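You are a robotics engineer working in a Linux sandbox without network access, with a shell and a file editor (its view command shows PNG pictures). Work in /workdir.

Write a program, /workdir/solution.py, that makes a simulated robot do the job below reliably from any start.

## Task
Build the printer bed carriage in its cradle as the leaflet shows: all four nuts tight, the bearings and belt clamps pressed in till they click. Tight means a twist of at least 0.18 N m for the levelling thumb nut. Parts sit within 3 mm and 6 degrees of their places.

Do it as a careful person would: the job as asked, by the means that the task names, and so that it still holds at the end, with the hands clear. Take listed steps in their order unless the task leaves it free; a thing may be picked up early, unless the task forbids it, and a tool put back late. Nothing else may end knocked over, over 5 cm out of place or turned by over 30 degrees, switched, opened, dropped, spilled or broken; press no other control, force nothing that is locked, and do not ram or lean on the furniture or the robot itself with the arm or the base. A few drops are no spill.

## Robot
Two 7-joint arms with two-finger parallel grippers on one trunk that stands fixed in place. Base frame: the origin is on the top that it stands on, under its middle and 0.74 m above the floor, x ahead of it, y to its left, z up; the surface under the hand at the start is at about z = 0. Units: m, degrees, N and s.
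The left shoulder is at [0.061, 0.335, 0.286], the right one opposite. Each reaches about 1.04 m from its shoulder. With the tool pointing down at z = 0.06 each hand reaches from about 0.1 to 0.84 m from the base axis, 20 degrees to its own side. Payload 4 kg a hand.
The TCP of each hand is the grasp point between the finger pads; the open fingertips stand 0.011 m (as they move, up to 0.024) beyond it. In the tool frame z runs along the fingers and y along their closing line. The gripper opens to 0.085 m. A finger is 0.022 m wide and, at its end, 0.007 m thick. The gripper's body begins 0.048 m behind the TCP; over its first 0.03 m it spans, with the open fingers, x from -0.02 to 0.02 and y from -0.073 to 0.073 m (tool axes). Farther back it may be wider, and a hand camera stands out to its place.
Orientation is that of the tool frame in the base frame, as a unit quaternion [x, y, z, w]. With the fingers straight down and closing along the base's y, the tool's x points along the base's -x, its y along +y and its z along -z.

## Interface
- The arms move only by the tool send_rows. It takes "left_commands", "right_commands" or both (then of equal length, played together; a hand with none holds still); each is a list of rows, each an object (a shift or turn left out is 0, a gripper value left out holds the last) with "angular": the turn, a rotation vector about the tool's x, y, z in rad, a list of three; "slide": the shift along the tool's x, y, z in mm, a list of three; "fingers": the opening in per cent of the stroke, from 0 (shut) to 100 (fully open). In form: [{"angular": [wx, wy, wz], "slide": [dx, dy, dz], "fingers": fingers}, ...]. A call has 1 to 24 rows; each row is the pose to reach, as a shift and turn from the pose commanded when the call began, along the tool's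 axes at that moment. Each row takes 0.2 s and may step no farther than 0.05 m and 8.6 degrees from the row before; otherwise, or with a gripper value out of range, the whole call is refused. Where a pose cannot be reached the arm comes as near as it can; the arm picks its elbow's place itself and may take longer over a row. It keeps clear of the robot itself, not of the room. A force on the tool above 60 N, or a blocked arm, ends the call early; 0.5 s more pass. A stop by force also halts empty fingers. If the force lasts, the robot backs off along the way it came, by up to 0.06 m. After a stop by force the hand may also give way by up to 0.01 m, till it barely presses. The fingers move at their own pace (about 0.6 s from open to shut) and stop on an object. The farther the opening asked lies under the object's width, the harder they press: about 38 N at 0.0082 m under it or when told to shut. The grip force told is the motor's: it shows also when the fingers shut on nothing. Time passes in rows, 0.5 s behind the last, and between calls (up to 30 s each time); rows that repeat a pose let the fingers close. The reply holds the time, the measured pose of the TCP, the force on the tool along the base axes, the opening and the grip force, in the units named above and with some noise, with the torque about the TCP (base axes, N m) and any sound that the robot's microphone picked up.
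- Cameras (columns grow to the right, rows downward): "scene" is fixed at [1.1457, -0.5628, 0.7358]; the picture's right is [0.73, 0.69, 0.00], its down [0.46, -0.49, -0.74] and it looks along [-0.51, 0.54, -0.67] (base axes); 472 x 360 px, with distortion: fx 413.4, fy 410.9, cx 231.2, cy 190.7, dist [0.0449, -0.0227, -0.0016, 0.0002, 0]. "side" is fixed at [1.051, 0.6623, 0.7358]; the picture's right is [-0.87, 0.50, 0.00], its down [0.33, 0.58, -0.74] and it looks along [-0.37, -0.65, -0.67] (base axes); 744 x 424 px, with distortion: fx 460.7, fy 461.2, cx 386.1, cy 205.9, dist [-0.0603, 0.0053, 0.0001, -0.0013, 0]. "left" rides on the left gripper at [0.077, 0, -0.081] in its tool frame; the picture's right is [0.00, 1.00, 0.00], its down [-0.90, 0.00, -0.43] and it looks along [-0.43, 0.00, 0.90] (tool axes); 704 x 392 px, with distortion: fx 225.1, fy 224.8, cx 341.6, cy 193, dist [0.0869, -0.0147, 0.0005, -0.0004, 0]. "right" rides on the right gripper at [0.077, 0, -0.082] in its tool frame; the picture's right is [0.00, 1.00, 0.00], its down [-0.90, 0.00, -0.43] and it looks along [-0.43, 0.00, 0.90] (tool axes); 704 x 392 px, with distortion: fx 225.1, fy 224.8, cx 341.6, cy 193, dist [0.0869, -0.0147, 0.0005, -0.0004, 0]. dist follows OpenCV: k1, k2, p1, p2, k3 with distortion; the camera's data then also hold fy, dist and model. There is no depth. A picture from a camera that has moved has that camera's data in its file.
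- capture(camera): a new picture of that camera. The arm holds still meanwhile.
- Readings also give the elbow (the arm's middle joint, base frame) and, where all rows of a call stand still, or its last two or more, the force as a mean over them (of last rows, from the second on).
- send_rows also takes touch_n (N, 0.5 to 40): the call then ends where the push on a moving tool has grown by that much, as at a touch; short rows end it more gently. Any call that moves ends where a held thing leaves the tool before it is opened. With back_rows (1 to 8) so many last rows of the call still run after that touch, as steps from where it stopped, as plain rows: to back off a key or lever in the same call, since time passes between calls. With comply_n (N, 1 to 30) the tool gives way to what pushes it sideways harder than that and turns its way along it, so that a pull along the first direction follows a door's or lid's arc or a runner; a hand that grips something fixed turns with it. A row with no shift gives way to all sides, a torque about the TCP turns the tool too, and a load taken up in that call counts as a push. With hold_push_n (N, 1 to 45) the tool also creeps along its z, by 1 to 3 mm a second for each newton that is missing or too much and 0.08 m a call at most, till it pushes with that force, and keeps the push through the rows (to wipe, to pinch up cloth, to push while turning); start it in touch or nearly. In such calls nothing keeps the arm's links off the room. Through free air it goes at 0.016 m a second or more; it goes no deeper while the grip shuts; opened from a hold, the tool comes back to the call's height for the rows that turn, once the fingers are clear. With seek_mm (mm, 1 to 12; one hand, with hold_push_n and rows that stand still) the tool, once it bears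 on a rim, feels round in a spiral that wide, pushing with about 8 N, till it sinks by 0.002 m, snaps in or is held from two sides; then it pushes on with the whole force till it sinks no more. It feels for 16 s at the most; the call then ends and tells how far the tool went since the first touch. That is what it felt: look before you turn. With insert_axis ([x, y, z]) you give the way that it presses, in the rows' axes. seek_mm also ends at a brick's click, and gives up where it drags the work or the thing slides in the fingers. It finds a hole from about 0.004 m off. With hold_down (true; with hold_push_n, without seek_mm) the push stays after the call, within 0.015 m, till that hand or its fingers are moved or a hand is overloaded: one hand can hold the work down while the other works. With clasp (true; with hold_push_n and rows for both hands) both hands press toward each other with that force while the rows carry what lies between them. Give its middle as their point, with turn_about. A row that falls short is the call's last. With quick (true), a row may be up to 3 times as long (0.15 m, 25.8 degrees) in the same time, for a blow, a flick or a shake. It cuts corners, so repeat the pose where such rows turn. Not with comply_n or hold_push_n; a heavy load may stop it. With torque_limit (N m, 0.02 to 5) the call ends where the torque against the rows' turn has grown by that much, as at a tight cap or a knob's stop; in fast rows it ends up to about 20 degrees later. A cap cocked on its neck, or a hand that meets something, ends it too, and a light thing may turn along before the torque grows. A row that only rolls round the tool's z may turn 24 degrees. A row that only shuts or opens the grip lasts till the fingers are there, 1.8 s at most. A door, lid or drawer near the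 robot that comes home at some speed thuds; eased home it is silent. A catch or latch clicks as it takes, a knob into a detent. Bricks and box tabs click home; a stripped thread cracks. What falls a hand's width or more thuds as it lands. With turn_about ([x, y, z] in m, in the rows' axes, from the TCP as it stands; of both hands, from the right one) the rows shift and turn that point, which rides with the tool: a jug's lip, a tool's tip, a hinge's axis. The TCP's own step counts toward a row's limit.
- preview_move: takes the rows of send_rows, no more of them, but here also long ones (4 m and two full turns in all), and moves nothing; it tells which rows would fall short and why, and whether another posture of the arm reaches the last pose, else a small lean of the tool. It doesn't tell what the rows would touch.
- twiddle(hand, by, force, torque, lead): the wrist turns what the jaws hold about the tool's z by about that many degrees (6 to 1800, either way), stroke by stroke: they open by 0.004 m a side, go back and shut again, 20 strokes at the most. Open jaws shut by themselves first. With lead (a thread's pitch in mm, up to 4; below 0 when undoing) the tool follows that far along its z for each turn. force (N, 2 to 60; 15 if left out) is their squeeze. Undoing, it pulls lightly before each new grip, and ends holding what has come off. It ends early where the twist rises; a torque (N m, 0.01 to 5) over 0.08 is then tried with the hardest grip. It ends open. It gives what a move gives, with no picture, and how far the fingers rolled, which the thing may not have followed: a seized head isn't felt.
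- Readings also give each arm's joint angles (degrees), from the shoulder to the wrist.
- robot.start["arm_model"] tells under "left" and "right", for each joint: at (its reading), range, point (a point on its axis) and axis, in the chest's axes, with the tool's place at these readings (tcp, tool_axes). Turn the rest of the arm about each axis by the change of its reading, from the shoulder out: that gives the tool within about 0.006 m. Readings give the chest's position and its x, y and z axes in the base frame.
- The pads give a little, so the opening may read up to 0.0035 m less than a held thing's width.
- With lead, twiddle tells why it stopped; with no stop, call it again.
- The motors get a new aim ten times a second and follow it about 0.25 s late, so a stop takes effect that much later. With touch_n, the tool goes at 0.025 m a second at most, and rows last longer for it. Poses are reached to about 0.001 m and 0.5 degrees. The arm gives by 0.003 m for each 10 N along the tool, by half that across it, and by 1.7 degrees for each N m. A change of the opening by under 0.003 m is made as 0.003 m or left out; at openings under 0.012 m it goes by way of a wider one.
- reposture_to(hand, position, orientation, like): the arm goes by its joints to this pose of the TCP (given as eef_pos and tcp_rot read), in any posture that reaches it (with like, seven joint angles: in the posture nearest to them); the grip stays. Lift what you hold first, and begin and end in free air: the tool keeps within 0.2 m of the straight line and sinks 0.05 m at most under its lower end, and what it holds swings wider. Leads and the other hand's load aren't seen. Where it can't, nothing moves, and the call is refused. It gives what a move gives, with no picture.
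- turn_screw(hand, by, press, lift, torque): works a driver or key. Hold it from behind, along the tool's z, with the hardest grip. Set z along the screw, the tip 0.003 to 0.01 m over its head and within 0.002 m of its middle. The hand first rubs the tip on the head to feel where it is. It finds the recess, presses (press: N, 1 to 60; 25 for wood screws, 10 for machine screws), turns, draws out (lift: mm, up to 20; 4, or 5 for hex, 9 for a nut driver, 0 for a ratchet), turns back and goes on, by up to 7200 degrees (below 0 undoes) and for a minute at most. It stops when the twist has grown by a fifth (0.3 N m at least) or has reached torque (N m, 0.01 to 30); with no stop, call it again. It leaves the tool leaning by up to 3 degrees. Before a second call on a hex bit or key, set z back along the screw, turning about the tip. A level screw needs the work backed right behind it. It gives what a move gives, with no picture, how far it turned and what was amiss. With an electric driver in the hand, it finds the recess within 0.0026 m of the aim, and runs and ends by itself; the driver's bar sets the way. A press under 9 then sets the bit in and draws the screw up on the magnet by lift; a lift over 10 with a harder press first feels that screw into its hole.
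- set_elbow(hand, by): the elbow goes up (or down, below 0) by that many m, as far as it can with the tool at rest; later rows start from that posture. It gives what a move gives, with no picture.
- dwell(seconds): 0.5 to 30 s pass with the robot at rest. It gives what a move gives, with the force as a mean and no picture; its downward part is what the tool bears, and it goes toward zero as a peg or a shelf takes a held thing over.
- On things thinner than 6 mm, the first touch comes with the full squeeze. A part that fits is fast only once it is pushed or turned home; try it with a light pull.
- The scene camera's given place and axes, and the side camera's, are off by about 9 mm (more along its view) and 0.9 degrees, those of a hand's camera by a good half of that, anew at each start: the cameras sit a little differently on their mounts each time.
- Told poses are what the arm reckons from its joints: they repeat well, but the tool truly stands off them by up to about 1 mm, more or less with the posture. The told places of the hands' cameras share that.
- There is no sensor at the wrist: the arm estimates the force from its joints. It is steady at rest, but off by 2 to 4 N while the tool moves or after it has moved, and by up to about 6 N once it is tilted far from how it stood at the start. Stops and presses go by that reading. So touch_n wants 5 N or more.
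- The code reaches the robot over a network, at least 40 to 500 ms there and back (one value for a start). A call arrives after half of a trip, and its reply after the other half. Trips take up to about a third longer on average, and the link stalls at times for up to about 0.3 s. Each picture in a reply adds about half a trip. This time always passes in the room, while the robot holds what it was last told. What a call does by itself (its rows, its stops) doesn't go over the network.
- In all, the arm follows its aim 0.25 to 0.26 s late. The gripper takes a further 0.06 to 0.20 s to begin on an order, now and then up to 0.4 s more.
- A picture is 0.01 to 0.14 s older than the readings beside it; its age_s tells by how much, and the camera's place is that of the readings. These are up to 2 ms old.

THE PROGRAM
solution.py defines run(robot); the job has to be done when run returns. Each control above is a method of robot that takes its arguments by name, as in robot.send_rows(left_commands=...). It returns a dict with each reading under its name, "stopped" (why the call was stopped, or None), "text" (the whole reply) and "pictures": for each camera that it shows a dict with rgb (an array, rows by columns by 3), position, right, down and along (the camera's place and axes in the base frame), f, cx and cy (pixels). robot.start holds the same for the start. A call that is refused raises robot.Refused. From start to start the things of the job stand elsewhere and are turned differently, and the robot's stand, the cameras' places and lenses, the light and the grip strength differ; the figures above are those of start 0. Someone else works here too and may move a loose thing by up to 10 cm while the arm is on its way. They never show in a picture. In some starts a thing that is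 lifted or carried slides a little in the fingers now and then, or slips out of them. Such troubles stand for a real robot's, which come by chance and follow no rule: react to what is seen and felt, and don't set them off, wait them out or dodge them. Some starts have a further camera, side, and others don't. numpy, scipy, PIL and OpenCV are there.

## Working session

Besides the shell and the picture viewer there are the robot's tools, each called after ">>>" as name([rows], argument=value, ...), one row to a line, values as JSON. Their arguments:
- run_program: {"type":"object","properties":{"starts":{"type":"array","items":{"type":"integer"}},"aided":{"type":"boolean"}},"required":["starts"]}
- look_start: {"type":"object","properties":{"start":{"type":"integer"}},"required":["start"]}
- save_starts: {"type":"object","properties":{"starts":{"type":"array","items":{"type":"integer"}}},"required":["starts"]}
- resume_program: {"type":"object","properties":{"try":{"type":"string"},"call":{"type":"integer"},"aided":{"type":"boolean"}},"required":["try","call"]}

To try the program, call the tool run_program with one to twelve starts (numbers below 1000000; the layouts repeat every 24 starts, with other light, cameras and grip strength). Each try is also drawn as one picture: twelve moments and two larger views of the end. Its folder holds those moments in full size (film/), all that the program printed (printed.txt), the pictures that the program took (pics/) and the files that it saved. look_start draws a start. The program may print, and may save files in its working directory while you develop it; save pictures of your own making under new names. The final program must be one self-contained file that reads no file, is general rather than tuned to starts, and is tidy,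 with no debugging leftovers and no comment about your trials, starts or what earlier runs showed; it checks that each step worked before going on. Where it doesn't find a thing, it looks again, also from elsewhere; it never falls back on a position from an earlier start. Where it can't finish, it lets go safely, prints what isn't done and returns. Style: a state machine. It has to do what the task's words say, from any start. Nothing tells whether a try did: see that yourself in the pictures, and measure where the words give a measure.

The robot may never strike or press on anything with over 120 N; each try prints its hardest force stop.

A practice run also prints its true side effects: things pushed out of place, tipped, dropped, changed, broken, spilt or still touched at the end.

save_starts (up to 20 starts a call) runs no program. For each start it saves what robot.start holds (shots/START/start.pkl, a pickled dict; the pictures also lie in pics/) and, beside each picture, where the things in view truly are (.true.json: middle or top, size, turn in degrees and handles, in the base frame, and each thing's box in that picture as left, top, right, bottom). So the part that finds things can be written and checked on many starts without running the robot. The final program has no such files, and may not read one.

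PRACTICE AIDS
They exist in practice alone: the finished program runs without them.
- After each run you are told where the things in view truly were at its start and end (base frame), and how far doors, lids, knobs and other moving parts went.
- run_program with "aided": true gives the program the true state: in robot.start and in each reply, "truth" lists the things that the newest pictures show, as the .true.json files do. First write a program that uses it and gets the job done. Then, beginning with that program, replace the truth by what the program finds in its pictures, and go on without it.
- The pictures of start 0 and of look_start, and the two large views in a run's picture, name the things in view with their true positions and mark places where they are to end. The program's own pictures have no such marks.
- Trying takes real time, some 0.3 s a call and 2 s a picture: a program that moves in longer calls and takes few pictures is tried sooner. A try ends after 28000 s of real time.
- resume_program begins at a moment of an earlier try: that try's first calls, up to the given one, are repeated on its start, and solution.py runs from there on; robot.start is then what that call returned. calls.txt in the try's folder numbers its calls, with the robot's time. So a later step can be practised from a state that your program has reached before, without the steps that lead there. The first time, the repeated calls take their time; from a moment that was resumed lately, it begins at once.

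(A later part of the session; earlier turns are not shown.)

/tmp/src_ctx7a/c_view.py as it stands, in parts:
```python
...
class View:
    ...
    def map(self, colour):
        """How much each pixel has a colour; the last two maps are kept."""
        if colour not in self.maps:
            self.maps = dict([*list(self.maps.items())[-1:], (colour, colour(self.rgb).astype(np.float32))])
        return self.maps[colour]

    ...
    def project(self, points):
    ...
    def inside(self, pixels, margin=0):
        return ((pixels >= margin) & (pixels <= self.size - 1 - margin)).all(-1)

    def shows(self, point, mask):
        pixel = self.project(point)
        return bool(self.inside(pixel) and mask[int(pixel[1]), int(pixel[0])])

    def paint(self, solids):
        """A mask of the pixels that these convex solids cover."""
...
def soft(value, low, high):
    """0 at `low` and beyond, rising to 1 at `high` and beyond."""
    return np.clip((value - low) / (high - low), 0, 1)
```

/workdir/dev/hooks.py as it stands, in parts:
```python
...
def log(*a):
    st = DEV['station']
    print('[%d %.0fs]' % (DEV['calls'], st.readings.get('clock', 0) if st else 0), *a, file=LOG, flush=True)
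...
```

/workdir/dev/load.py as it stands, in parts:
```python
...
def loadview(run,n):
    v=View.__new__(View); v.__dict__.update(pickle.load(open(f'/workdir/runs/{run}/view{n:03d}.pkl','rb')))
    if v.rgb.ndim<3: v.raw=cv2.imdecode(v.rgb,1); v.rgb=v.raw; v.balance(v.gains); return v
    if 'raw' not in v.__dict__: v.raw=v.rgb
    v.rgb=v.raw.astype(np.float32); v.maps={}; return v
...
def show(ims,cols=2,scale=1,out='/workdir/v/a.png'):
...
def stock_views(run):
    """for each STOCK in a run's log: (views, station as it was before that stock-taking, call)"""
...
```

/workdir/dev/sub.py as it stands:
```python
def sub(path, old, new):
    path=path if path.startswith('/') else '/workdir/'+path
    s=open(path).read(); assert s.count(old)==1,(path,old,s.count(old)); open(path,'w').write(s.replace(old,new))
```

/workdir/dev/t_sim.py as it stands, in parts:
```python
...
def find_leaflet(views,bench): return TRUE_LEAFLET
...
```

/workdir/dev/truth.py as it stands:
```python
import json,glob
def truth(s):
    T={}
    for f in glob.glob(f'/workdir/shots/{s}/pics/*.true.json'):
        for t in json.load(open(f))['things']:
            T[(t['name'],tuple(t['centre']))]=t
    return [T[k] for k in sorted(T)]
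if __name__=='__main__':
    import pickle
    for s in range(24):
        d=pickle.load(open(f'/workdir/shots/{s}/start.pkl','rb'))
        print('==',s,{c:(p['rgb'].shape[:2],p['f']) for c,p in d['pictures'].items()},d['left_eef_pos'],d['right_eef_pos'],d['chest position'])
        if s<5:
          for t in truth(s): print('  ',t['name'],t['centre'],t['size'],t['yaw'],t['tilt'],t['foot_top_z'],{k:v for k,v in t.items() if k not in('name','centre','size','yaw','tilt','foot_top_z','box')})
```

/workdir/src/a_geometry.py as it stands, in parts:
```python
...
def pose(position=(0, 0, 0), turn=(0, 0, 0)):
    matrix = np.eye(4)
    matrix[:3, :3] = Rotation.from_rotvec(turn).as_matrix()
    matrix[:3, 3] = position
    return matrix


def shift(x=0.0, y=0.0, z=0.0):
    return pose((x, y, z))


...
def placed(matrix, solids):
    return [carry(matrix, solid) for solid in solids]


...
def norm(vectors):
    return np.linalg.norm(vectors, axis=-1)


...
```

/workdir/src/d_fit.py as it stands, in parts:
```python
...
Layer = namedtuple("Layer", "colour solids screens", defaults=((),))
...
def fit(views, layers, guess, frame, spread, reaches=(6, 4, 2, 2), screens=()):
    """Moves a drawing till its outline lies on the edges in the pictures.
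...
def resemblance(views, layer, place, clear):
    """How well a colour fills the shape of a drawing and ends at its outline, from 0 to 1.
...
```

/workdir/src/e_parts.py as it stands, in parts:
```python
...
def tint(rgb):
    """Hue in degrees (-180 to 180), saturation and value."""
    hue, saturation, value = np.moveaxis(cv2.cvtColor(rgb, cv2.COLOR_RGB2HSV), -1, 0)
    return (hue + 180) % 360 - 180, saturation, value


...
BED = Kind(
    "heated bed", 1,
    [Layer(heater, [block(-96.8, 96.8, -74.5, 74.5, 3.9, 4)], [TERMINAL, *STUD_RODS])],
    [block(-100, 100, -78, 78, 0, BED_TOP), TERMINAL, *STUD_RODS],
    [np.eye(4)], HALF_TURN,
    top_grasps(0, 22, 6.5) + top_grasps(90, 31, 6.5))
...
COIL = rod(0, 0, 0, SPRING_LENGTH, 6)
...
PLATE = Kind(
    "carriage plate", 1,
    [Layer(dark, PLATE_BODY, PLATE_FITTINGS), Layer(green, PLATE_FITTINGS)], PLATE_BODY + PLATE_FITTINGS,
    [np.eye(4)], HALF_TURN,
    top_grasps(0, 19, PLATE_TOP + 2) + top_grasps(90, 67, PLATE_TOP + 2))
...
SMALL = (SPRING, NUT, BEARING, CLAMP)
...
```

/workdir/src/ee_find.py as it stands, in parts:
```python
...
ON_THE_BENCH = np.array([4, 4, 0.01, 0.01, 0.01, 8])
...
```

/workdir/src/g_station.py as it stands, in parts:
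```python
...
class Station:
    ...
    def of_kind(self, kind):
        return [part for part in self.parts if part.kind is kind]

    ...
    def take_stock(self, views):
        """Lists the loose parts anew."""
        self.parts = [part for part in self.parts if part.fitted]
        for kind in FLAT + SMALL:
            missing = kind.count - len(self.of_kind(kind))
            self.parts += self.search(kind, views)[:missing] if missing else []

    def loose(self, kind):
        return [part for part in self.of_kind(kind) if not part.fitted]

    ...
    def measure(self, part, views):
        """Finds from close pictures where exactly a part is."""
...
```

```bash
cd /workdir && grep TIGHTEN runs/027_start73/log.txt | cut -c1-330; echo; grep TIGHTEN runs/027_start84/log.txt | cut -c1-330; echo; for s in 66 71 79 81 86; do echo == $s; grep -E 'left the tool|slipped|PLAN|STOCK' runs/027_start$s/log.txt | grep -B1 -A2 -E 'left the tool|slipped' | grep -v TROUBLE| cut -c1-150; done
```

```text
[482 1003s] TIGHTEN right span 90 turns 7.2 twist 0 2 -4 -9 2 14 9 -2 -6 -2 7 -2 -2 -1 -10 7 1 -2 3 -1 -6 -4 -5 4 16 21 22 42 26s 41s 46s 29s 26s 21s 19 21 mean 32 |
[610 1315s] TIGHTEN left span 120 turns 7.2 twist 1 9 5 2 -2 10 -5 8 2 23 1 -1 10 7 7 -10 11 5 16 12 19 12s 22s 31s 37s 44s 36s 29 36 mean 30 |
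[806 1730s] TIGHTEN left span 60 turns 7.2 twist 8 -6 15 -11 -3 -3 9 16 -2 6 -5 -2 -4 4 0 -1 10 -12 -10 8 1 -3 7 -2 4 10 7 3 -4 4 -5 4 11 11 17 1 14 29 36 35 39 40 1s 3s 14s 11s 26s 20s 42 6 mean 12 |
[953 2077s] TIGHTEN right span 120 turns 7.2 twist 2 1 0 4 1 7 -14 -8 0 3 8 4 -6 5 2 4 -1 3 34 15 25 51s 34s 37s 29s 16s 1s 16 22 mean 28 |

[484 964s] TIGHTEN left span 90 turns 7.2 twist -3 1 -1 -6 -2 12 11 -3 5 2 4 -2 -1 2 2 7 -9 6 5 -5 8 -10 3 19 21 34 13 35 27s 35s 37s 24s 27s 34s 13 -1 mean 31 |
[609 1253s] TIGHTEN left span 120 turns 7.2 twist 4 -1 -3 8 4 -6 4 -3 -2 -2 -6 0 -4 -4 -2 -2 -2 10 20 35 26 28s 17s 7s 15s 26s 46s 25 23 mean 23 |
[734 1547s] TIGHTEN left span 120 turns 7.2 twist 0 4 -3 3 -8 -13 -2 4 -8 -3 -8 -8 0 8 -10 3 3 -1 33 33 22 35s 38s 32s 26s 28s 25s 19 39 mean 31 |
[859 1837s] TIGHTEN left span 120 turns 7.2 twist 2 -1 3 -10 3 6 7 4 -8 -9 -1 -2 7 8 -5 -2 0 0 26 27 25 36s 20s 14s 20s 32s 30s 32 27 mean 25 |

== 66
[56 131s] PLAN heated bed right w31 lean 23 22 from [ 725.29 -253.22   32.53] to [735.22  19.71  42.53] goal 0 cost 1.7 0.1s
[69 167s] send_rows right 16  [ 741.1 -142.7   67.3] F [-1.5  0.2 -2. ] T [-0.24 -0.3   0.25] w0.0 g30 stopped in row 7 (right hand): the held thing l
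[92 225s] STOCK bed(738,-194,25/4) pla(769,287,9/0) res(555,-194,6/0) spr(566,-321,10/0) spr(521,51,10/0) spr(569,-251,10/0) spr(624,47,10/0) nut(428,
[92 225s] PLAN heated bed right w31 lean 11 15 from [ 736.24 -192.24   40.36] to [736.76  19.71  42.16] goal 0 cost 1.8 0.0s
[107 260s] send_rows right 13  [744.7 -72.5  68.8] F [ 0.2  0.5 -1.2] T [-0.22 -0.13  0.26] w0.0 g31 stopped in row 8 (right hand): the held thing lef
[130 318s] STOCK bed(745,-126,29/5) pla(769,287,9/0) res(555,-195,6/0) spr(521,51,10/0) spr(568,-251,10/0) spr(624,47,10/0) spr(567,-322,10/0) nut(429
[130 318s] PLAN heated bed right w31 lean 26 30 from [ 740.67 -123.9    45.28] to [733.6   19.72  42.45] goal 0 cost 1.8 0.0s
--
[1079 2601s] PLAN linear bearing right w45 lean -30 -30 from [ 548.25 -394.82   31.41] to [779.7   18.77  71.41] goal 0 cost 4.0 0.1s
[1095 2632s] send_rows right 24  [ 602.3 -357.7   70.6] F [-1.1 -0.4  0.3] T [-0.39 -0.53  0.12] w0.0 g20 stopped in row 7 (right hand): the held thin
[1116 2684s] STOCK res(555,-194,6/0) bea(617,-373,8/0) cla(520,105,8/90) cla(568,306,8/90)
[1125 2712s] PLAN linear bearing right w15 lean 0 0 from [ 617.23 -372.21   27.05] to [539.63 -20.01  27.05] goal None cost 4.1 0.1s
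== 71
[58 113s] PLAN heated bed right w31 lean 0 0 from [ 702.82 -279.53   30.12] to [640.66 -30.26  40.12] goal 0 cost 1.4 0.1s
[69 142s] send_rows right 4  [ 702.4 -280.    51. ] F [-1.1  2.4 -0.8] T [-0.25 -0.19 -0.08] w0.0 g31 stopped in row 4 (right hand): the held thing le
[92 187s] STOCK bed(702,-280,17/0) pla(701,286,9/0) res(456,-245,6/0) spr(532,-166,10/0) spr(756,77,10/0) spr(531,-247,10/0) spr(636,-487,10/0) nut(39
[92 187s] PLAN heated bed right w22 lean 0 0 from [ 702.31 -279.52   30.78] to [640.66 -30.26  40.78] goal 0 cost 1.4 0.1s
--
[907 1970s] PLAN linear bearing right w15 lean -8 -8 from [ 539.8  -300.43   28.28] to [684.99 -32.9   68.28] goal 0 cost 1.6 0.1s
[919 1990s] send_rows right 24  [ 653.8 -145.4   77.3] F [-1.5 -0.3 -1.1] T [ 0.02 -0.34 -0.07] w0.0 g30 stopped in row 18 (right hand): the held thin
[942 2035s] STOCK res(456,-244,6/0) bea(560,-393,7/0) cla(654,105,8/90) cla(531,-50,8/89)
[951 2060s] PLAN linear bearing right w15 lean 7 8 from [ 558.29 -392.62   28.28] to [684.99 -32.9   68.28] goal 0 cost 1.6 0.1s
== 79
[916 1859s] PLAN linear bearing right w15 lean -8 -7 from [ 128.14 -998.97   28.28] to [ 246.03 -580.78   68.28] goal 0 cost 1.5 0.1s
[933 1888s] send_rows right 24  [ 263.7 -706.5   87.4] F [-1.1  0.6  1. ] T [-0.01 -0.08  0.05] w0.0 g32 stopped in row 18 (right hand): the held thin
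[954 1928s] STOCK res(106,-792,6/0) bea(263,-746,8/0) cla(411,-572,8/89) cla(110,-471,8/90)
[964 1958s] PLAN linear bearing right w15 lean -15 -15 from [ 260.97 -748.5    29.06] to [ 246.03 -582.38   69.07] goal 0 cost 1.7 0.1s
== 81
[55 106s] PLAN heated bed right w22 lean 7 7 from [ 782.24 -278.53   32.01] to [ 719.1  -348.9    32.01] goal None cost 3.2 0.2s
[71 140s] send_rows right 8  [ 720.5 -347.2   62. ] F [-0.2  0.6  0.5] T [-0.05  0.09 -0.02] w0.0 g30 stopped in row 8 (right hand): the held thing le
[94 186s] STOCK bed(745,-328,17/0) pla(744,405,9/0) res(555,-144,6/0) spr(494,-8,10/0) spr(492,150,10/0) spr(726,-129,10/0) spr(574,-83,10/0) nut(534,
[94 186s] PLAN heated bed right w31 lean 23 22 from [ 743.98 -332.03   32.53] to [735.14  70.61  42.53] goal 0 cost 1.7 0.1s
--
[814 1633s] PLAN thumb nut left w31 lean 0 0 from [662.64 550.42  26.12] to [539.65  50.17  26.12] goal None cost 2.8 0.3s
[830 1654s] send_rows left 24  [677.  409.9  55.8] F [0.8 0.7 0.2] T [-0.15  0.14  0.03] w0.0 g30 stopped in row 8 (left hand): the held thing left th
[852 1694s] STOCK res(547,-143,6/0) nut(676,461,7/0) bea(522,204,7/0) bea(876,-111,7/0) cla(712,260,8/90) cla(663,211,8/90)
[862 1724s] PLAN thumb nut left w31 lean 8 7 from [674.38 460.27  27.35] to [538.2   50.17  27.35] goal None cost 2.9 0.3s
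== 86
[104 234s] PLAN levelling spring left w12 lean 0 0 from [558.62  73.05  31.6 ] to [627.57  55.23  44.6 ] goal 1 cost 1.4 0.8s
[138 295s] STOCK pla(766,294,9/0) res(505,-244,6/0) spr(558,72,10/0) spr(601,-421,10/0) spr(526,-435,10/0) spr(508,-320,10/0) nut(396,242,6/0) nut(488
[156 348s] PLAN levelling spring right w12 lean 0 0 from [ 506.74 -319.15   31.6 ] to [ 627.36 -114.77   44.6 ] goal 3 cost 1.4 0.8s
```

```bash
cd /workdir && grep -B22 -A8 'it fell short' runs/027_start84/log.txt | cut -c1-220; echo; grep -B14 -A3 'fingers missed' runs/027_start80/log.txt | cut -c1-220; grep -E 'INSPECT belt|STOCK|TRUE' runs/027_start80/log.txt | tail -6 | cut -c1-300
```

```text
[965 2030s] send_rows left 2  [571.5 199.8  39.5] F [1.3 0.4 0. ] T [-0.27  0.13  0.01] w28.0 g0  
[966 2032s] send_rows left 6 {'touch_n': 6} [571.5 199.8  27.9] F [ 1.4 -0.3  0. ] T [-0.18  0.23 -0.03] w28.0 g0  
[967 2033s] send_rows left 1  [571.6 199.8  28.1] F [ 1.5 -0.3  0.2] T [-0.17  0.23 -0.04] w20.3 g28  
[969 2034s] view 98 left
[969 2034s] sight belt clamp sup 0.71 n 20 slip (-0.4 -0.3 0.3 | 0.5 -0.5 -0.1) true-seat (array([0.01, 0.06, 0.  ]), 89)
[970 2035s] send_rows left 4  [571.4 199.7  48.4] F [ 1.1 -0.4 -2. ] T [-0.14  0.19 -0.06] w20.3 g29  
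[971 2038s] send_rows left 9  [533.1 320.7  47.9] F [ 1.6 -0.2  1.6] T [-0.11  0.14 -0.02] w20.3 g28  
[973 2039s] view 99 left
[973 2039s] sight belt clamp sup 0.89 n 24 slip (-0.5 -0.1 0.9 | 0.1 -0.8 0.1) true-seat (array([-0.37, -0.33,  0.2 ]), 89)
[974 2040s] send_rows left 2 {'touch_n': 12} [532.9 320.3  37.8] F [ 3.5  1.2 -0.1] T [-0.33  0.45  0.02] w20.3 g29  
[975 2041s] send_rows left 2  [533.1 320.2  38.2] F [1.  0.1 1.3] T [-0.11  0.13  0.03] w20.3 g29  
[976 2042s] send_rows left 2  [532.5 321.1  38.2] F [2.  0.3 0.5] T [-0.15  0.23  0.04] w20.3 g28  
[977 2043s] send_rows left 2  [532.7 320.7  37.9] F [ 1.  -0.9 -0.6] T [ 0.    0.12 -0.08] w20.3 g28  
[978 2044s] send_rows left 2  [532.5 320.7  38.4] F [ 2.2  1.4 -0.3] T [-0.35  0.34  0.  ] w20.3 g28  
[979 2046s] send_rows left 9 {'touch_n': 6} [532.8 320.4  28.1] F [ 0.4 -0.2  4.1] T [-0.1   0.2   0.02] w20.3 g29  
[980 2048s] send_rows left 1  [532.6 320.2  28. ] F [ 1.6  0.  -0.6] T [-0.17  0.2   0.04] w28.3 g0  
[981 2051s] send_rows left 7  [535.4 321.6  72.4] F [ 2.7  0.7 -0.4] T [-0.24  0.37 -0.03] w28.3 g0  
[981 2051s] PLAN belt clamp right w18 lean 55 -35 from [537.04 302.63  25.04] to [502.04  66.76  28.35] goal None cost 4.8 0.9s
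[982 2056s] send_rows left 21  [387.2 560.1 329.6] F [ 2.9  0.3 -0.7] T [-0.2   0.4  -0.13] w28.3 g0  
[983 2057s] send_rows right 1  [ 387.9 -559.6  329.6] F [0.2 3.  1.8] T [-0.47 -0.05 -0.16] w25.5 g0  
[984 2063s] send_rows right 24  [ 655.7 -173.1  211.6] F [0.5 4.  1.4] T [-0.67  0.04 -0.06] w25.5 g0  
[985 2068s] send_rows right 23  [539.  285.6  64. ] F [1.  4.3 3.2] T [-0.66 -0.2   0.13] w25.5 g0  
[985 2068s] TROUBLE the right arm did not arrive: it fell short
[985 2068s] STATE recover belt clamp
[986 2069s] send_rows right 1  [539.3 284.8  63.4] F [0.3 4.7 3. ] T [-0.72 -0.18  0.08] w33.6 g0  
[987 2071s] send_rows right 6  [547.3 265.8  99.9] F [1.3 6.  0.9] T [-0.82 -0.09  0.5 ] w33.6 g0  
[987 2071s] STATE survey belt clamp
[988 2076s] send_rows right 24  [ 641.8 -214.7  229.7] F [-0.1  4.7  2.1] T [-0.75  0.06 -0.05] w33.6 g0  
[989 2081s] send_rows right 22  [ 387.3 -559.4  331.7] F [1.  3.6 0.7] T [-0.59  0.1   0.  ] w33.6 g0  
[990 2086s] send_rows left 19  [664.4 419.7 226.1] F [ 1.3  1.3 -1.6] T [-0.25  0.24 -0.2 ] w28.3 g0  
[992 2087s] view 100 left

[928 2371s] STATE fit_part belt clamp
[928 2371s] PLAN belt clamp left w20 lean 7 7 from [751.51 140.16  36.81] to [538.76 279.65  36.81] goal None cost 10.2 1.5s
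[929 2374s] send_rows left 1  [713.9 149.7  69.8] F [-0.6 -0.9  0.4] T [ 0.18 -0.04  0.01] w27.9 g0  
[930 2377s] send_rows left 8  [748.7 141.8  84. ] F [-0.6  0.2  1.3] T [-0.03  0.06 -0.14] w27.9 g0  
[932 2379s] view 98 left
[932 2379s] measure belt clamp sup 0.97 n 39 moved (0.2 0.0 -0.0 | -0.0 0.0 -1.9) mid [752.77 139.66   8.  ] yaw -28.2 truth ([0.753, 0.14, 0.008], -28.0, 90)
[933 2382s] send_rows left 8 {'touch_n': 12} [751.6 140.1  48.2] F [ 0.2 -0.9  1.4] T [0.16 0.06 0.01] w27.9 g0  
[934 2383s] send_rows left 2  [751.6 140.2  48.9] F [-0.3 -0.2  0.9] T [0.03 0.   0.08] w27.9 g0  
[935 2385s] send_rows left 2  [751.3 140.2  49.2] F [ 0.1 -0.2  1. ] T [0.05 0.04 0.06] w27.9 g0  
[936 2386s] send_rows left 2  [751.2 140.5  48.2] F [ 0.3 -0.6  1. ] T [0.13 0.2  0.07] w27.9 g0  
[937 2387s] send_rows left 2  [751.4 140.5  48.7] F [ 0.4 -1.2  1.2] T [0.26 0.12 0.11] w27.9 g0  
[938 2390s] send_rows left 6 {'touch_n': 6} [751.7 140.1  37.2] F [ 0.2 -0.9  1.3] T [0.16 0.09 0.16] w27.9 g0  
[939 2391s] send_rows left 1  [751.9 140.1  37.6] F [ 0.7 -0.2  3. ] T [ 0.04  0.1  -0.03] w11.6 g39  
[940 2392s] send_rows left 1  [751.7 140.5  37.2] F [ 0.3 -1.3  1.1] T [0.15 0.02 0.05] w27.9 g0  
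[940 2392s] TROUBLE the fingers missed the belt clamp
[940 2392s] STATE recover belt clamp
[941 2394s] send_rows left 1  [751.6 140.3  36.7] F [ 0.  -0.8  0.8] T [ 0.11 -0.03  0.07] w36.0 g0  
[942 2396s] send_rows left 7  [748.9 141.9  84. ] F [-1.2 -0.4  1.6] T [ 0.   -0.08  0.08] w36.0 g0  
[171 418s] TRUE  bea(406,-243,8/0) bea(437,-5,8/0) bed(641,20,27/0) car(210,420,45/0) car(210,660,45/0) cla(400,107,8/90) cla(753,140,8/90) lea(250,46,133/0) nut(407,231,7/0) nut(506,200,7/0) nut(516,126,7/0) nut(524,-38,7/0) pla(618,352,9/0) res(455,-195,6/0) spr(318,-260,10/0) spr(430,-292,10/0) s
[928 2371s] INSPECT belt clamp 0.88 tilt 90 level True mid [752.89 139.47   8.  ] truth ([0.753, 0.14, 0.008], -28.0, 90)
[961 2440s] STOCK res(455,-195,6/0) cla(754,141,8/89) cla(400,106,8/89)
[961 2440s] TRUE  bea(596,21,48/0) bea(684,20,48/4) bed(640,20,27/0) car(210,420,45/0) car(210,660,45/0) cla(400,107,8/90) cla(754,140,8/90) lea(246,46,133/0) nut(576,-64,43/0) nut(578,106,43/0) nut(702,-65,43/0) nut(704,105,43/0) pla(640,21,42/0) res(455,-195,6/0) spr(576,-64,23/0) spr(577,106,23/0
[973 2478s] INSPECT belt clamp 0.90 tilt 90 level True mid [399.06 106.54   8.  ] truth ([0.4, 0.107, 0.008], 74.0, 90)
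[1044 2639s] INSPECT belt clamp 0.88 tilt 90 level True mid [753.34 140.36   8.  ] truth ([0.754, 0.14, 0.008], -30.0, 90)
```

```bash
cd /workdir && grep -h 'TRUE' runs/027_start71/log.txt | grep -o 'bea([^)]*)' | tr '\n' ' '; echo; grep -E 'view |INSPECT' runs/027_start84/log.txt | grep -B4 'INSPECT levelling spring 0.4' | cut -c1-100; cat dev/sv.py dev/t_crop.py
```

```text
bea(454,-64,8/0) bea(538,-300,8/0) bea(454,-64,8/0) bea(538,-300,8/0) bea(560,-392,8/69) bea(596,-30,48/1) 
[273 536s] view 49 right
[278 550s] view 50 right
[283 561s] view 51 right
[288 571s] view 52 right
[288 571s] INSPECT levelling spring 0.46 0.45 0.38 0.46 L0.65 tilt 2 level True mid [ 706.58 -360.55
# sv.py run crop(x0,y0,x1,y1 or -) zoom cols n...
from load import *
run=sys.argv[1]; c=None if sys.argv[2]=='-' else list(map(int,sys.argv[2].split(',')))
ims=[]
for n in sys.argv[5:]:
    im=loadview(run,int(n)).raw
    if c: im=im[c[1]:c[3],c[0]:c[2]]
    ims.append(np.ascontiguousarray(im))
show(ims,int(sys.argv[4]),float(sys.argv[3]))
from load import *
def crops(run,name,test,most=4,half=45,zoom=3,lo=0,hi=999):
    out=[]
    for f in sorted(glob.glob(f'/workdir/runs/{run}/view*.pkl')):
        n=int(f[-7:-4])
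        if not lo<=n<=hi: continue
        v=loadview(run,n)
        for t in v.truth or []:
            if name in t['name'] and test(t):
                c=np.array(t['centre']); px=v.project(c)
                if v.inside(px,10): out.append((norm(v.eye-c),n,v,px))
    out.sort(key=lambda o:o[0]); res=[]; last=[]
    for d,n,v,px in out:
        if any(norm(v.eye-e)<0.02 for e in last): continue
        last.append(v.eye)
        im=cv2.copyMakeBorder(v.raw,half,half,half,half,0); x,y=px.astype(int)
        im=cv2.resize(im[y:y+2*half,x:x+2*half],None,fx=zoom,fy=zoom,interpolation=cv2.INTER_CUBIC)
        cv2.putText(im,'%s v%d %.0f'%(run[-2:],n,d*1e3),(2,14),0,.5,(255,255,255)); res.append(im)
        if len(res)==most: break
    return res+[np.zeros((2*half*zoom,)*2+(3,),np.uint8)]*(most-len(res))
if __name__=='__main__':
    ims=crops('026_start42','nut',lambda t:t['tilt']>170 and t['centre'][2]<.01,3)+crops('026_start42','nut',lambda t:t['tilt']<5 and t['centre'][2]<.01,2)
    ims+=crops('026_start39','nut',lambda t:80<t['tilt']<100,2)+crops('026_start25','nut',lambda t:80<t['tilt']<100,1)+crops('026_start58','nut',lambda t:30<t['tilt']<60,2)
    ims+=crops('026_start46','nut',lambda t:80<t['tilt']<100,2)+crops('026_start29','nut',lambda t:130<t['tilt']<160,2)+crops('026_start55','nut',lambda t:t['tilt']>170,1)
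    ims+=crops('026_start27','bearing',lambda t:.02<t['centre'][2]<.025,3)+crops('026_start37','bearing',lambda t:.02<t['centre'][2]<.025,2)
    show(ims,5)
```

```bash
cd /workdir/dev && cat > t_spr.py <<'E'
from load import *
def crop(run,n,pt,half=32,zoom=3):
    v=loadview(run,n); x,y=v.project(np.array(pt)).astype(int)
    def c(im): 
        im=cv2.copyMakeBorder(im,half,half,half,half,0); return cv2.resize(im[y:y+2*half,x:x+2*half],None,fx=zoom,fy=zoom,interpolation=cv2.INTER_NEAREST)
    hue,sat,val=tint(v.rgb)
    coils = soft(hue, 35, 40) * soft(hue, 70, 60) * soft(sat, 0.45, 0.6)
    sl=np.s_[y-8:y+8,x-8:x+8]; print(run,n,v.gains,'hue',np.percentile(hue[sl],[10,50,90]),'sat',np.percentile(sat[sl],[10,50,90]),'val',np.percentile(val[sl],[10,50,90]),'bench',[np.median(a[y-30:y+30,x-30:x+30]) for a in (hue,sat,val)])
    return [c(v.raw),c(coils.astype(np.float32)),c(v.map(yellow))]
if __name__=='__main__':
    cols=[crop('027_start84',n,(0.706,-0.36,0.01)) for n in (49,50,51,52)]
    import re
    L=open('/workdir/runs/027_start65/log.txt').read()
    n=int(re.findall(r'view (\d+) \w+\n(?:.*measure.*\n)?.*INSPECT levelling spring 0.71',L)[0])
    cols+=[crop('027_start65',k,(0.528,-0.205,0.01)) for k in (n-3,n)]
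    show([c[i] for i in range(3) for c in cols],6)
E
python3 t_spr.py
```

```text
027_start84 49 [0.931 1.    1.139] hue [26.894 44.956 47.85 ] sat [0.777 0.905 1.   ] val [ 19.556 104.766 154.123] bench [np.float32(34.33702), np.float32(0.76712185), np.float32(78.22563)]
027_start84 50 [0.931 1.    1.139] hue [28.737 43.687 47.371] sat [0.682 0.807 1.   ] val [ 20.953 107.095 164.833] bench [np.float32(31.957306), np.float32(0.6165376), np.float32(94.05701)]
027_start84 51 [0.931 1.    1.139] hue [41.486 46.202 47.675] sat [0.684 0.915 1.   ] val [ 83.348 121.995 155.986] bench [np.float32(29.86705), np.float32(0.46239823), np.float32(119.20096)]
027_start84 52 [0.931 1.    1.139] hue [40.762 46.761 47.893] sat [0.803 0.915 1.   ] val [100.576 164.833 201.617] bench [np.float32(34.485535), np.float32(0.76712185), np.float32(102.438324)]
027_start65 27 [0.982 1.    0.945] hue [24.706 43.163 46.716] sat [0.679 0.903 1.   ] val [ 22.597 111.511 214.179] bench [np.float32(30.49356), np.float32(0.5153137), np.float32(123.791565)]
027_start65 30 [0.982 1.    0.945] hue [43.204 46.133 47.9  ] sat [0.727 0.869 1.   ] val [123.792 204.846 250.531] bench [np.float32(30.935417), np.float32(0.52844065), np.float32(161.12552)]
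```

View /workdir/v/a.png

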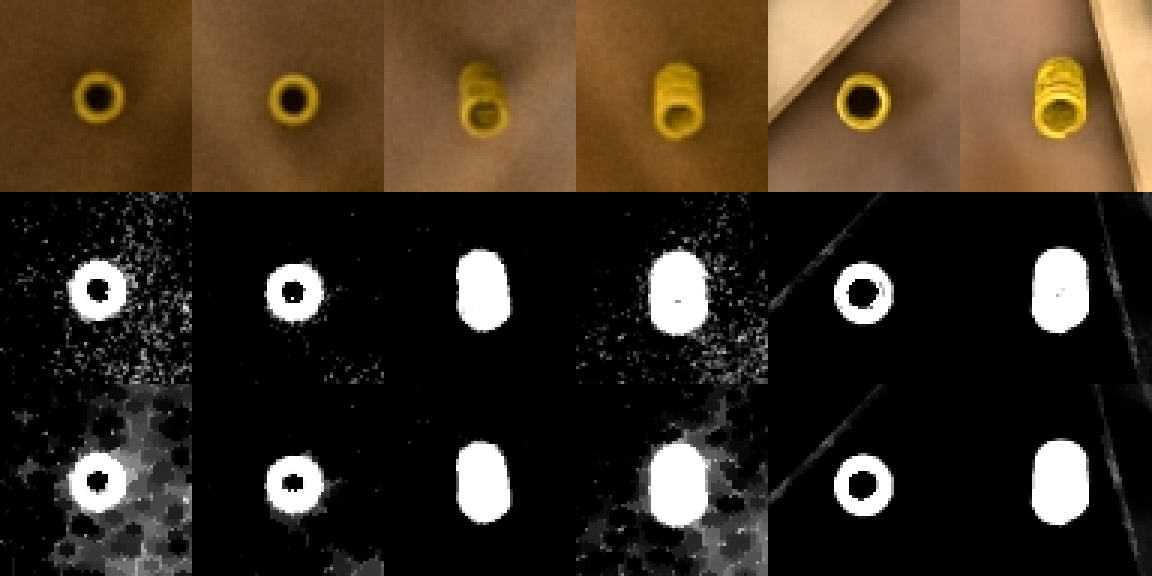

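```bash
cd /workdir/dev && ls -d ../runs/02* | wc -l; cat > t_yel.py <<'E'
from load import *
import random
def mk(lo,hi,blur,k=5):
    def f(rgb):
        if blur: rgb=cv2.GaussianBlur(rgb,(0,0),blur)
        hue, saturation, _ = tint(rgb)
        coils = soft(hue, lo, hi) * soft(hue, 70, 60) * soft(saturation, 0.45, 0.6)
        return cv2.morphologyEx(coils, cv2.MORPH_CLOSE, cv2.getStructuringElement(cv2.MORPH_ELLIPSE, (k, k)))
    return f
V=[mk(35,40,0),mk(38,42,0),mk(37,41,0.7),mk(38,42,0.7),mk(39,43,0.7),mk(38,42,0.7,9)]
for run in sorted(glob.glob('/workdir/runs/02[0367]_*'))[int(sys.argv[1])::2]:
    r=run.split('/')[-1]; res=[]; hs=[]
    for n in range(10,50,2):
        try: v=loadview(r,n)
        except Exception: continue
        if (v.gains==1).all(): continue
        sp=[np.array(t['centre']) for t in v.truth or [] if 'spring' in t['name'] and abs(t['centre'][2]-0.01)<1e-3 and t['tilt']<3 and v.inside(v.project(np.array(t['centre'])),20)]
        sp=[c for c in sp if norm(c-v.eye)<0.4 and v.shows(c,v.clear())]
        if not sp: continue
        clear={v:v.clear()}
        Ps=[fit([v],[Layer(V[2],[COIL])],shift(*c[:2]),pose(c),ON_THE_BENCH*(1,1,1,1,1,.001),(4,3,2)).pose for c in sp]
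        hue=tint(v.rgb)[0]
        for P in Ps: hs.append(np.median(hue[v.paint(placed(P,[COIL]))]))
        res+=np.array([[resemblance([v],Layer(f,[COIL]),P,clear) for P in Ps] for f in V]).T.tolist()
    if res: res=np.array(res); print(r,len(res),'hue %.0f'%np.median(hs),'p10',np.percentile(res,10,axis=0).round(2),'med',np.median(res,0).round(2),flush=True)
E
(python3 t_yel.py 0 > /tmp/y0 & python3 t_yel.py 1 > /tmp/y1; wait); sort /tmp/y0 /tmp/y1
```

```text
50
020_start1 5 hue 45 p10 [0.75 0.74 0.75 0.72 0.66 0.77] med [0.89 0.91 0.91 0.91 0.89 0.91]
020_start2 9 hue 45 p10 [0.79 0.87 0.89 0.87 0.85 0.88] med [0.9  0.9  0.91 0.89 0.87 0.91]
020_start3 11 hue 45 p10 [0.65 0.76 0.72 0.76 0.76 0.8 ] med [0.86 0.86 0.88 0.86 0.82 0.88]
020_start4 8 hue 44 p10 [0.87 0.82 0.85 0.81 0.77 0.85] med [0.91 0.87 0.89 0.87 0.84 0.89]
020_start5 8 hue 45 p10 [0.74 0.86 0.88 0.86 0.82 0.88] med [0.92 0.88 0.92 0.9  0.86 0.92]
020_start6 12 hue 44 p10 [0.69 0.74 0.74 0.74 0.67 0.74] med [0.88 0.83 0.86 0.84 0.81 0.84]
020_start7 17 hue 44 p10 [0.8  0.76 0.81 0.75 0.69 0.76] med [0.91 0.87 0.9  0.87 0.84 0.88]
020_start8 6 hue 45 p10 [0.91 0.84 0.89 0.84 0.78 0.87] med [0.93 0.92 0.93 0.91 0.86 0.92]
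023_start10 8 hue 44 p10 [0.67 0.72 0.71 0.7  0.7  0.76] med [0.9  0.89 0.91 0.88 0.83 0.88]
023_start11 8 hue 44 p10 [0.61 0.58 0.6  0.56 0.52 0.63] med [0.87 0.86 0.88 0.85 0.8  0.87]
023_start12 10 hue 45 p10 [0.63 0.64 0.65 0.64 0.62 0.67] med [0.88 0.91 0.91 0.91 0.9  0.91]
023_start13 7 hue 43 p10 [0.78 0.63 0.69 0.61 0.52 0.61] med [0.9  0.81 0.81 0.77 0.72 0.84]
023_start14 8 hue 44 p10 [0.81 0.78 0.81 0.77 0.71 0.79] med [0.88 0.86 0.88 0.86 0.84 0.88]
023_start15 11 hue 45 p10 [0.79 0.78 0.79 0.78 0.75 0.8 ] med [0.91 0.9  0.91 0.89 0.87 0.9 ]
023_start16 11 hue 45 p10 [0.52 0.76 0.68 0.78 0.84 0.78] med [0.9  0.92 0.93 0.92 0.89 0.92]
023_start17 12 hue 43 p10 [0.84 0.7  0.76 0.68 0.56 0.78] med [0.89 0.87 0.89 0.86 0.81 0.87]
023_start18 7 hue 44 p10 [0.64 0.69 0.7  0.61 0.5  0.76] med [0.83 0.89 0.87 0.9  0.86 0.9 ]
023_start9 8 hue 44 p10 [0.85 0.78 0.83 0.78 0.72 0.84] med [0.91 0.86 0.89 0.86 0.81 0.86]
026_start25 7 hue 44 p10 [0.73 0.7  0.72 0.69 0.65 0.69] med [0.9  0.83 0.88 0.83 0.76 0.85]
026_start27 14 hue 44 p10 [0.76 0.72 0.76 0.71 0.6  0.71] med [0.86 0.86 0.87 0.85 0.8  0.86]
026_start29 15 hue 44 p10 [0.81 0.76 0.81 0.77 0.71 0.77] med [0.89 0.87 0.9  0.87 0.82 0.87]
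026_start37 7 hue 44 p10 [0.83 0.78 0.8  0.76 0.69 0.78] med [0.86 0.87 0.9  0.87 0.83 0.89]
026_start39 12 hue 45 p10 [0.77 0.78 0.79 0.78 0.75 0.79] med [0.9  0.91 0.91 0.91 0.9  0.91]
026_start42 13 hue 44 p10 [0.79 0.74 0.78 0.76 0.7  0.78] med [0.88 0.86 0.9  0.86 0.82 0.87]
026_start46 6 hue 44 p10 [0.72 0.84 0.88 0.84 0.8  0.86] med [0.8  0.89 0.89 0.87 0.84 0.92]
026_start55 10 hue 45 p10 [0.89 0.85 0.88 0.85 0.79 0.85] med [0.92 0.87 0.9  0.87 0.84 0.87]
026_start57 13 hue 44 p10 [0.85 0.76 0.81 0.76 0.69 0.83] med [0.92 0.88 0.9  0.88 0.83 0.88]
026_start58 9 hue 44 p10 [0.85 0.81 0.84 0.81 0.75 0.82] med [0.89 0.87 0.89 0.87 0.82 0.87]
027_start65 20 hue 45 p10 [0.75 0.73 0.76 0.75 0.72 0.86] med [0.92 0.89 0.91 0.89 0.87 0.91]
027_start66 21 hue 45 p10 [0.75 0.75 0.78 0.76 0.72 0.76] med [0.87 0.87 0.88 0.86 0.82 0.88]
027_start68 14 hue 45 p10 [0.75 0.7  0.76 0.73 0.69 0.86] med [0.91 0.91 0.93 0.92 0.89 0.92]
027_start70 17 hue 45 p10 [0.73 0.76 0.78 0.77 0.75 0.83] med [0.88 0.85 0.87 0.86 0.82 0.89]
027_start71 15 hue 45 p10 [0.71 0.73 0.76 0.75 0.73 0.84] med [0.86 0.87 0.87 0.87 0.84 0.91]
027_start73 14 hue 45 p10 [0.74 0.71 0.76 0.73 0.68 0.87] med [0.92 0.89 0.92 0.9  0.87 0.91]
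027_start76 18 hue 44 p10 [0.66 0.66 0.71 0.67 0.62 0.75] med [0.87 0.87 0.9  0.87 0.83 0.89]
027_start79 18 hue 45 p10 [0.73 0.75 0.76 0.77 0.76 0.87] med [0.91 0.89 0.92 0.89 0.86 0.91]
027_start80 17 hue 44 p10 [0.77 0.75 0.79 0.77 0.73 0.87] med [0.91 0.87 0.89 0.87 0.84 0.88]
027_start81 18 hue 44 p10 [0.7  0.75 0.76 0.75 0.73 0.82] med [0.9  0.89 0.91 0.89 0.84 0.9 ]
027_start84 20 hue 45 p10 [0.59 0.7  0.69 0.71 0.72 0.87] med [0.74 0.9  0.89 0.9  0.89 0.9 ]
027_start86 18 hue 45 p10 [0.68 0.7  0.71 0.72 0.7  0.82] med [0.88 0.87 0.89 0.87 0.84 0.89]
```

```bash
cd /workdir/dev && tail -n +61 load.py; cat t_false.py | head -40; ls
```

```text
        i['gains']=colour_gains(i['calib'],C)
        for v in i['calib']+i['survey']: v.balance(i['gains'])
    return info
import re,os
def stock_views(run):
    """for each STOCK in a run's log: (views, station as it was before that stock-taking, call)"""
    L=open(f'/workdir/runs/{run}/log.txt').read().split('\n'); cur=[]; first=True
    for i,l in enumerate(L):
        if ' STATE ' in l: cur=[]
        m=re.search(r'\] view (\d+) ',l)
        if m: cur.append(int(m.group(1)))
        if ' STOCK ' in l:
            vs=[loadview(run,n) for n in cur]
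            if first and int(l[1:].split()[0])<150 and os.path.exists(f'/workdir/runs/{run}/state_c%04d.pkl'%int(l[1:].split()[0])):
                st=thaw(pickle.load(open(f'/workdir/runs/{run}/state_c%04d.pkl'%int(l[1:].split()[0]),'rb'))[1]).station
                keep=[]
                for a in st.arms:
                    mine=[v for v in vs if v.hand==a.hand][-(9 if len(st.working)==1 else 7):]
                    for v in mine: v.mount(a.mount); v.rgb=v.raw; v.balance(a.gains)
                    keep+=mine[5:]+mine[1:5:2]
                vs=keep
            else: st=thaw(vs[-1].state)
            first=False
            yield vs,st,int(l[1:].split()[0])
from load import *
import collections
R=collections.defaultdict(list)
def go(vs,st,tag):
    st.parts=[p for p in st.parts if p.fitted]
    if not st.parts: return
    for kind in (SPRING,NUT,CLAMP,BEARING):
        base=[s for s in st.screens(REST)[:3+8+1]]
        base=[*TRUNK,*placed(st.leaflet,LEAFLET)]
        if kind is BEARING: base+=placed(st.cradle,STOPS)+[s for p in st.parts if p.kind is PLATE for s in p.solids]+[s for p in st.parts if p.kind is BED for s in p.solids[1:]]
        scr=base+[s for p in st.parts if p.kind in SMALL for s in p.solids]
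        for sc,pl in find_small(kind,vs,scr,st.floor):
            on=covers(st.cradle,[BOARD],pl[:3,3])
            t=[t for v in vs for t in (v.truth or []) if kind.name in t['name'] and norm(np.array(t['centre'])[:2]-carry(pl,middle_of(kind.bulk))[:2])<0.012]
            if on: R[kind.name,'on',bool(t)].append((round(sc,2),tag))
            else: R[kind.name,'off',bool(t)].append((round(sc,2),tag))
for run in sys.argv[1:]:
    for vs,st,c in stock_views(run): go(vs,st,f'{run[4:]}:{c}')
    L=open(f'/workdir/runs/{run}/log.txt').read().split('\n'); cur=[]
    for l in L:
        if ' STATE ' in l: cur=[]
        m=re.search(r'\] view (\d+) ',l)
        if m: cur.append(int(m.group(1)))
        if ' measure ' in l and len(cur)==2 and ('bearing' in l or 'clamp' in l):
            vs=[loadview(run,n) for n in cur]; go(vs,thaw(vs[-1].state),f'{run[4:]}:v{cur[0]}'); cur=[0]*5
for k in sorted(R):
    s=sorted(R[k],reverse=True); print(k,len(s),s[:5] if not k[2] else ('min',s[-4:]))
all.sh
build.py
calib0.py
cam.py
col.py
colplot.py
colstat.pkl
colstat.py
crad.py
cradles.pkl
edge.py
hooks.py
kin.py
lib0.py
lib1.py
load.py
m1.py
m2.py
meas.py
mkstate.py
mont.py
plot.py
sil.py
slips.py
sub.py
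sum.py
sv.py
t_b.py
t_cal.py
t_cl.py
t_clamp.py
t_clamp2.py
t_crop.py
t_false.py
t_find.py
t_flat.py
t_insp.py
t_lens.py
t_m.py
t_nut.py
t_plan.py
t_route.py
t_sim.py
t_spr.py
t_start.py
t_swing.py
t_v.py
t_yel.py
truth.py
tv.py
x_base.py
x_drop.py
x_dropA.py
x_dropB.py
x_first.py
x_job.py
x_loc.py
x_nut.py
x_nut2.py
x_nut3.py
x_nut4.py
x_off.py
x_press.py
x_step.py
x_survey.py
xl.npy
xr.npy
```

```bash
cd /workdir/dev && python3 - <<'E'
from sub import sub
sub('src/e_parts.py','''    hue, saturation, _ = tint(rgb)
    coils = soft(hue, 35, 40) * soft(hue, 70, 60) * soft(saturation, 0.45, 0.6)
    return cv2.morphologyEx(coils, cv2.MORPH_CLOSE, cv2.getStructuringElement(cv2.MORPH_ELLIPSE, (5, 5)))
''','''    hue, saturation, _ = tint(cv2.GaussianBlur(rgb, (0, 0), 0.7))
    coils = soft(hue, 37.5, 41.5) * soft(hue, 70, 60) * soft(saturation, 0.45, 0.6)
    return cv2.morphologyEx(coils, cv2.MORPH_CLOSE, cv2.getStructuringElement(cv2.MORPH_ELLIPSE, (9, 9)))
''')
E
cat > t_reg.py <<'E'
"""redo every stock-taking of some runs with the present code; prints misses and false finds"""
from load import *
def check(vs,st,tag,kinds):
    st.parts=[p for p in st.parts if p.fitted]
    if st.leaflet is None: st.leaflet=find_leaflet(vs,st.bench)
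    st.take_stock(vs); out=[]; errs=[]
    for k in kinds:
        true={}
        for v in vs:
            for t in v.truth or []:
                if k.name in t['name']: true[tuple(np.round(np.array(t['centre'])/0.004))]=t
        true=[t for t in true.values() if not any(norm(p.middle-t['centre'])<0.008 for p in st.of_kind(k) if p.fitted)]
        for t in true:
            d=min([norm(p.middle-t['centre']) for p in st.loose(k)] or [9])
            if d>0.006: out.append('%s %s %s/%d'%('MISS' if d>0.02 else 'off%.0f'%(d*1e3),k.name.split()[-1],np.round(np.array(t['centre'])*1e3).astype(int),t['tilt']))
            else: errs.append(d)
        for p in st.loose(k):
            if min([norm(p.middle-t['centre']) for t in true] or [9])>0.02: out.append('EXTRA %s %s'%(k.name.split()[-1],np.round(p.middle*1e3).astype(int)))
    print(tag,'n %d max %.1f'%(len(errs),1e3*max(errs or [0])),'; '.join(out),flush=True)
if __name__=='__main__':
    runs=sorted(glob.glob('/workdir/runs/%s*'%sys.argv[1]))[int(sys.argv[2])::2]
    for run in runs:
        r=run.split('/')[-1]
        for vs,st,c in stock_views(r): check(vs,st,f'{r}:{c}',(BED,PLATE)+SMALL)
E
cat > reg.sh <<'E'
#!/bin/bash
cd /workdir/dev; (python3 t_reg.py "$1" 0 > /tmp/r0 2>&1 & python3 t_reg.py "$1" 1 > /tmp/r1 2>&1; wait); sort /tmp/r0 /tmp/r1 | awk 'NF>5 {print; next} {n++; if ($5>m) m=$5} END {print n, "clean, worst", m}' | cut -c1-220
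E
chmod +x reg.sh; time ./reg.sh '02[037]_'
```

```text
020_start3:154 n 11 max 2.2 MISS spring [ 754 -116   23]/0
020_start3:202 n 11 max 1.7 MISS spring [ 751 -116   23]/0
020_start3:319 n 9 max 1.8 MISS spring [ 751 -116   23]/0
020_start3:374 n 9 max 1.9 MISS spring [ 751 -116   23]/0
020_start3:427 n 9 max 1.8 MISS spring [ 751 -116   23]/0
020_start3:480 n 9 max 1.7 MISS spring [ 751 -116   23]/0
020_start4:849 n 3 max 2.8 off7 clamp [468 353   8]/90
020_start4:941 n 2 max 1.7 off7 clamp [468 353   8]/90
020_start6:132 n 13 max 2.2 off9 nut [771 171   7]/0
020_start6:215 n 13 max 1.5 off8 nut [771 171   7]/0
020_start6:248 n 13 max 1.4 off8 nut [771 171   7]/0
020_start6:287 n 13 max 2.1 off9 nut [771 171   7]/0
020_start6:55 n 13 max 1.9 off9 nut [771 171   7]/0
020_start6:95 n 13 max 1.5 off8 nut [771 171   7]/0
020_start7:178 n 9 max 2.0 off8 nut [ 186 -375    7]/0; off8 nut [ 151 -104    7]/0
020_start7:295 n 6 max 1.8 off8 nut [ 186 -375    7]/0; off8 nut [ 151 -104    7]/0
020_start7:36 n 13 max 2.1 off8 nut [ 151 -104    7]/0
020_start7:474 n 6 max 2.0 off8 nut [ 151 -104    7]/0
020_start7:493 n 6 max 1.4 off8 nut [ 151 -104    7]/0
020_start7:512 n 6 max 2.5 off8 nut [ 151 -104    7]/0
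020_start7:531 n 6 max 2.1 off8 nut [ 151 -104    7]/0
023_start14:215 n 10 max 1.5 MISS clamp [413 294   8]/90
023_start15:1020 n 2 max 2.8 MISS clamp [436 265   8]/90
023_start15:1072 n 2 max 0.9 MISS clamp [436 265   8]/90
023_start18:91 n 13 max 2.3 off8 nut [613 517   7]/0
023_start9:1046 n 2 max 0.9 MISS bed [744 100  34]/3; MISS plate [745 100  49]/3; MISS spring [695   7  24]/3; MISS spring [796 194  35]/3; MISS spring [819  25  30]/3; MISS spring [671 175  29]/3; MISS nut [794 193  56]
023_start9:1085 n 2 max 1.3 MISS bed [744  98  34]/3; MISS plate [744  97  48]/3; MISS spring [696   4  24]/3; MISS spring [794 191  35]/3; MISS spring [820  23  30]/3; MISS spring [669 172  29]/3; MISS nut [792 191  56]
023_start9:1121 n 2 max 0.9 MISS bed [745  96  34]/3; MISS plate [745  95  48]/3; MISS spring [697   2  24]/3; MISS spring [794 190  35]/3; MISS spring [821  22  30]/3; MISS spring [669 169  29]/3; MISS nut [792 189  56]
023_start9:1236 n 2 max 0.9 MISS bed [745  96  34]/3; MISS plate [745  95  48]/3; MISS spring [697   2  24]/3; MISS spring [794 190  35]/3; MISS spring [821  22  30]/3; MISS spring [669 169  29]/3; MISS nut [792 189  56]
023_start9:1294 n 2 max 1.0 MISS bed [745  96  34]/3; MISS plate [745  95  48]/3; MISS spring [697   2  24]/3; MISS spring [794 190  35]/3; MISS spring [821  22  30]/3; MISS spring [669 169  29]/3; MISS nut [792 189  56]
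023_start9:931 n 2 max 1.4 MISS bed [744 100  34]/3; MISS plate [745 100  49]/3; MISS spring [695   7  24]/3; MISS spring [796 194  35]/3; MISS spring [819  25  30]/3; MISS spring [671 175  29]/3; MISS nut [794 193  56]/
027_start65:58 n 13 max 2.2 off10 nut [454  25   7]/0
027_start66:56 n 13 max 1.4 off8 nut [613 517   7]/0
027_start66:92 n 13 max 1.2 off8 nut [613 517   7]/0
027_start68:57 n 13 max 2.4 off10 nut [486 110   7]/0
027_start79:38 n 13 max 2.3 off8 nut [ 151 -104    7]/0
027_start81:94 n 13 max 3.5 off8 nut [582 226   7]/0
71 clean, worst 6.0
real	5m12.490s
user	10m17.958s
sys	0m0.700s
```

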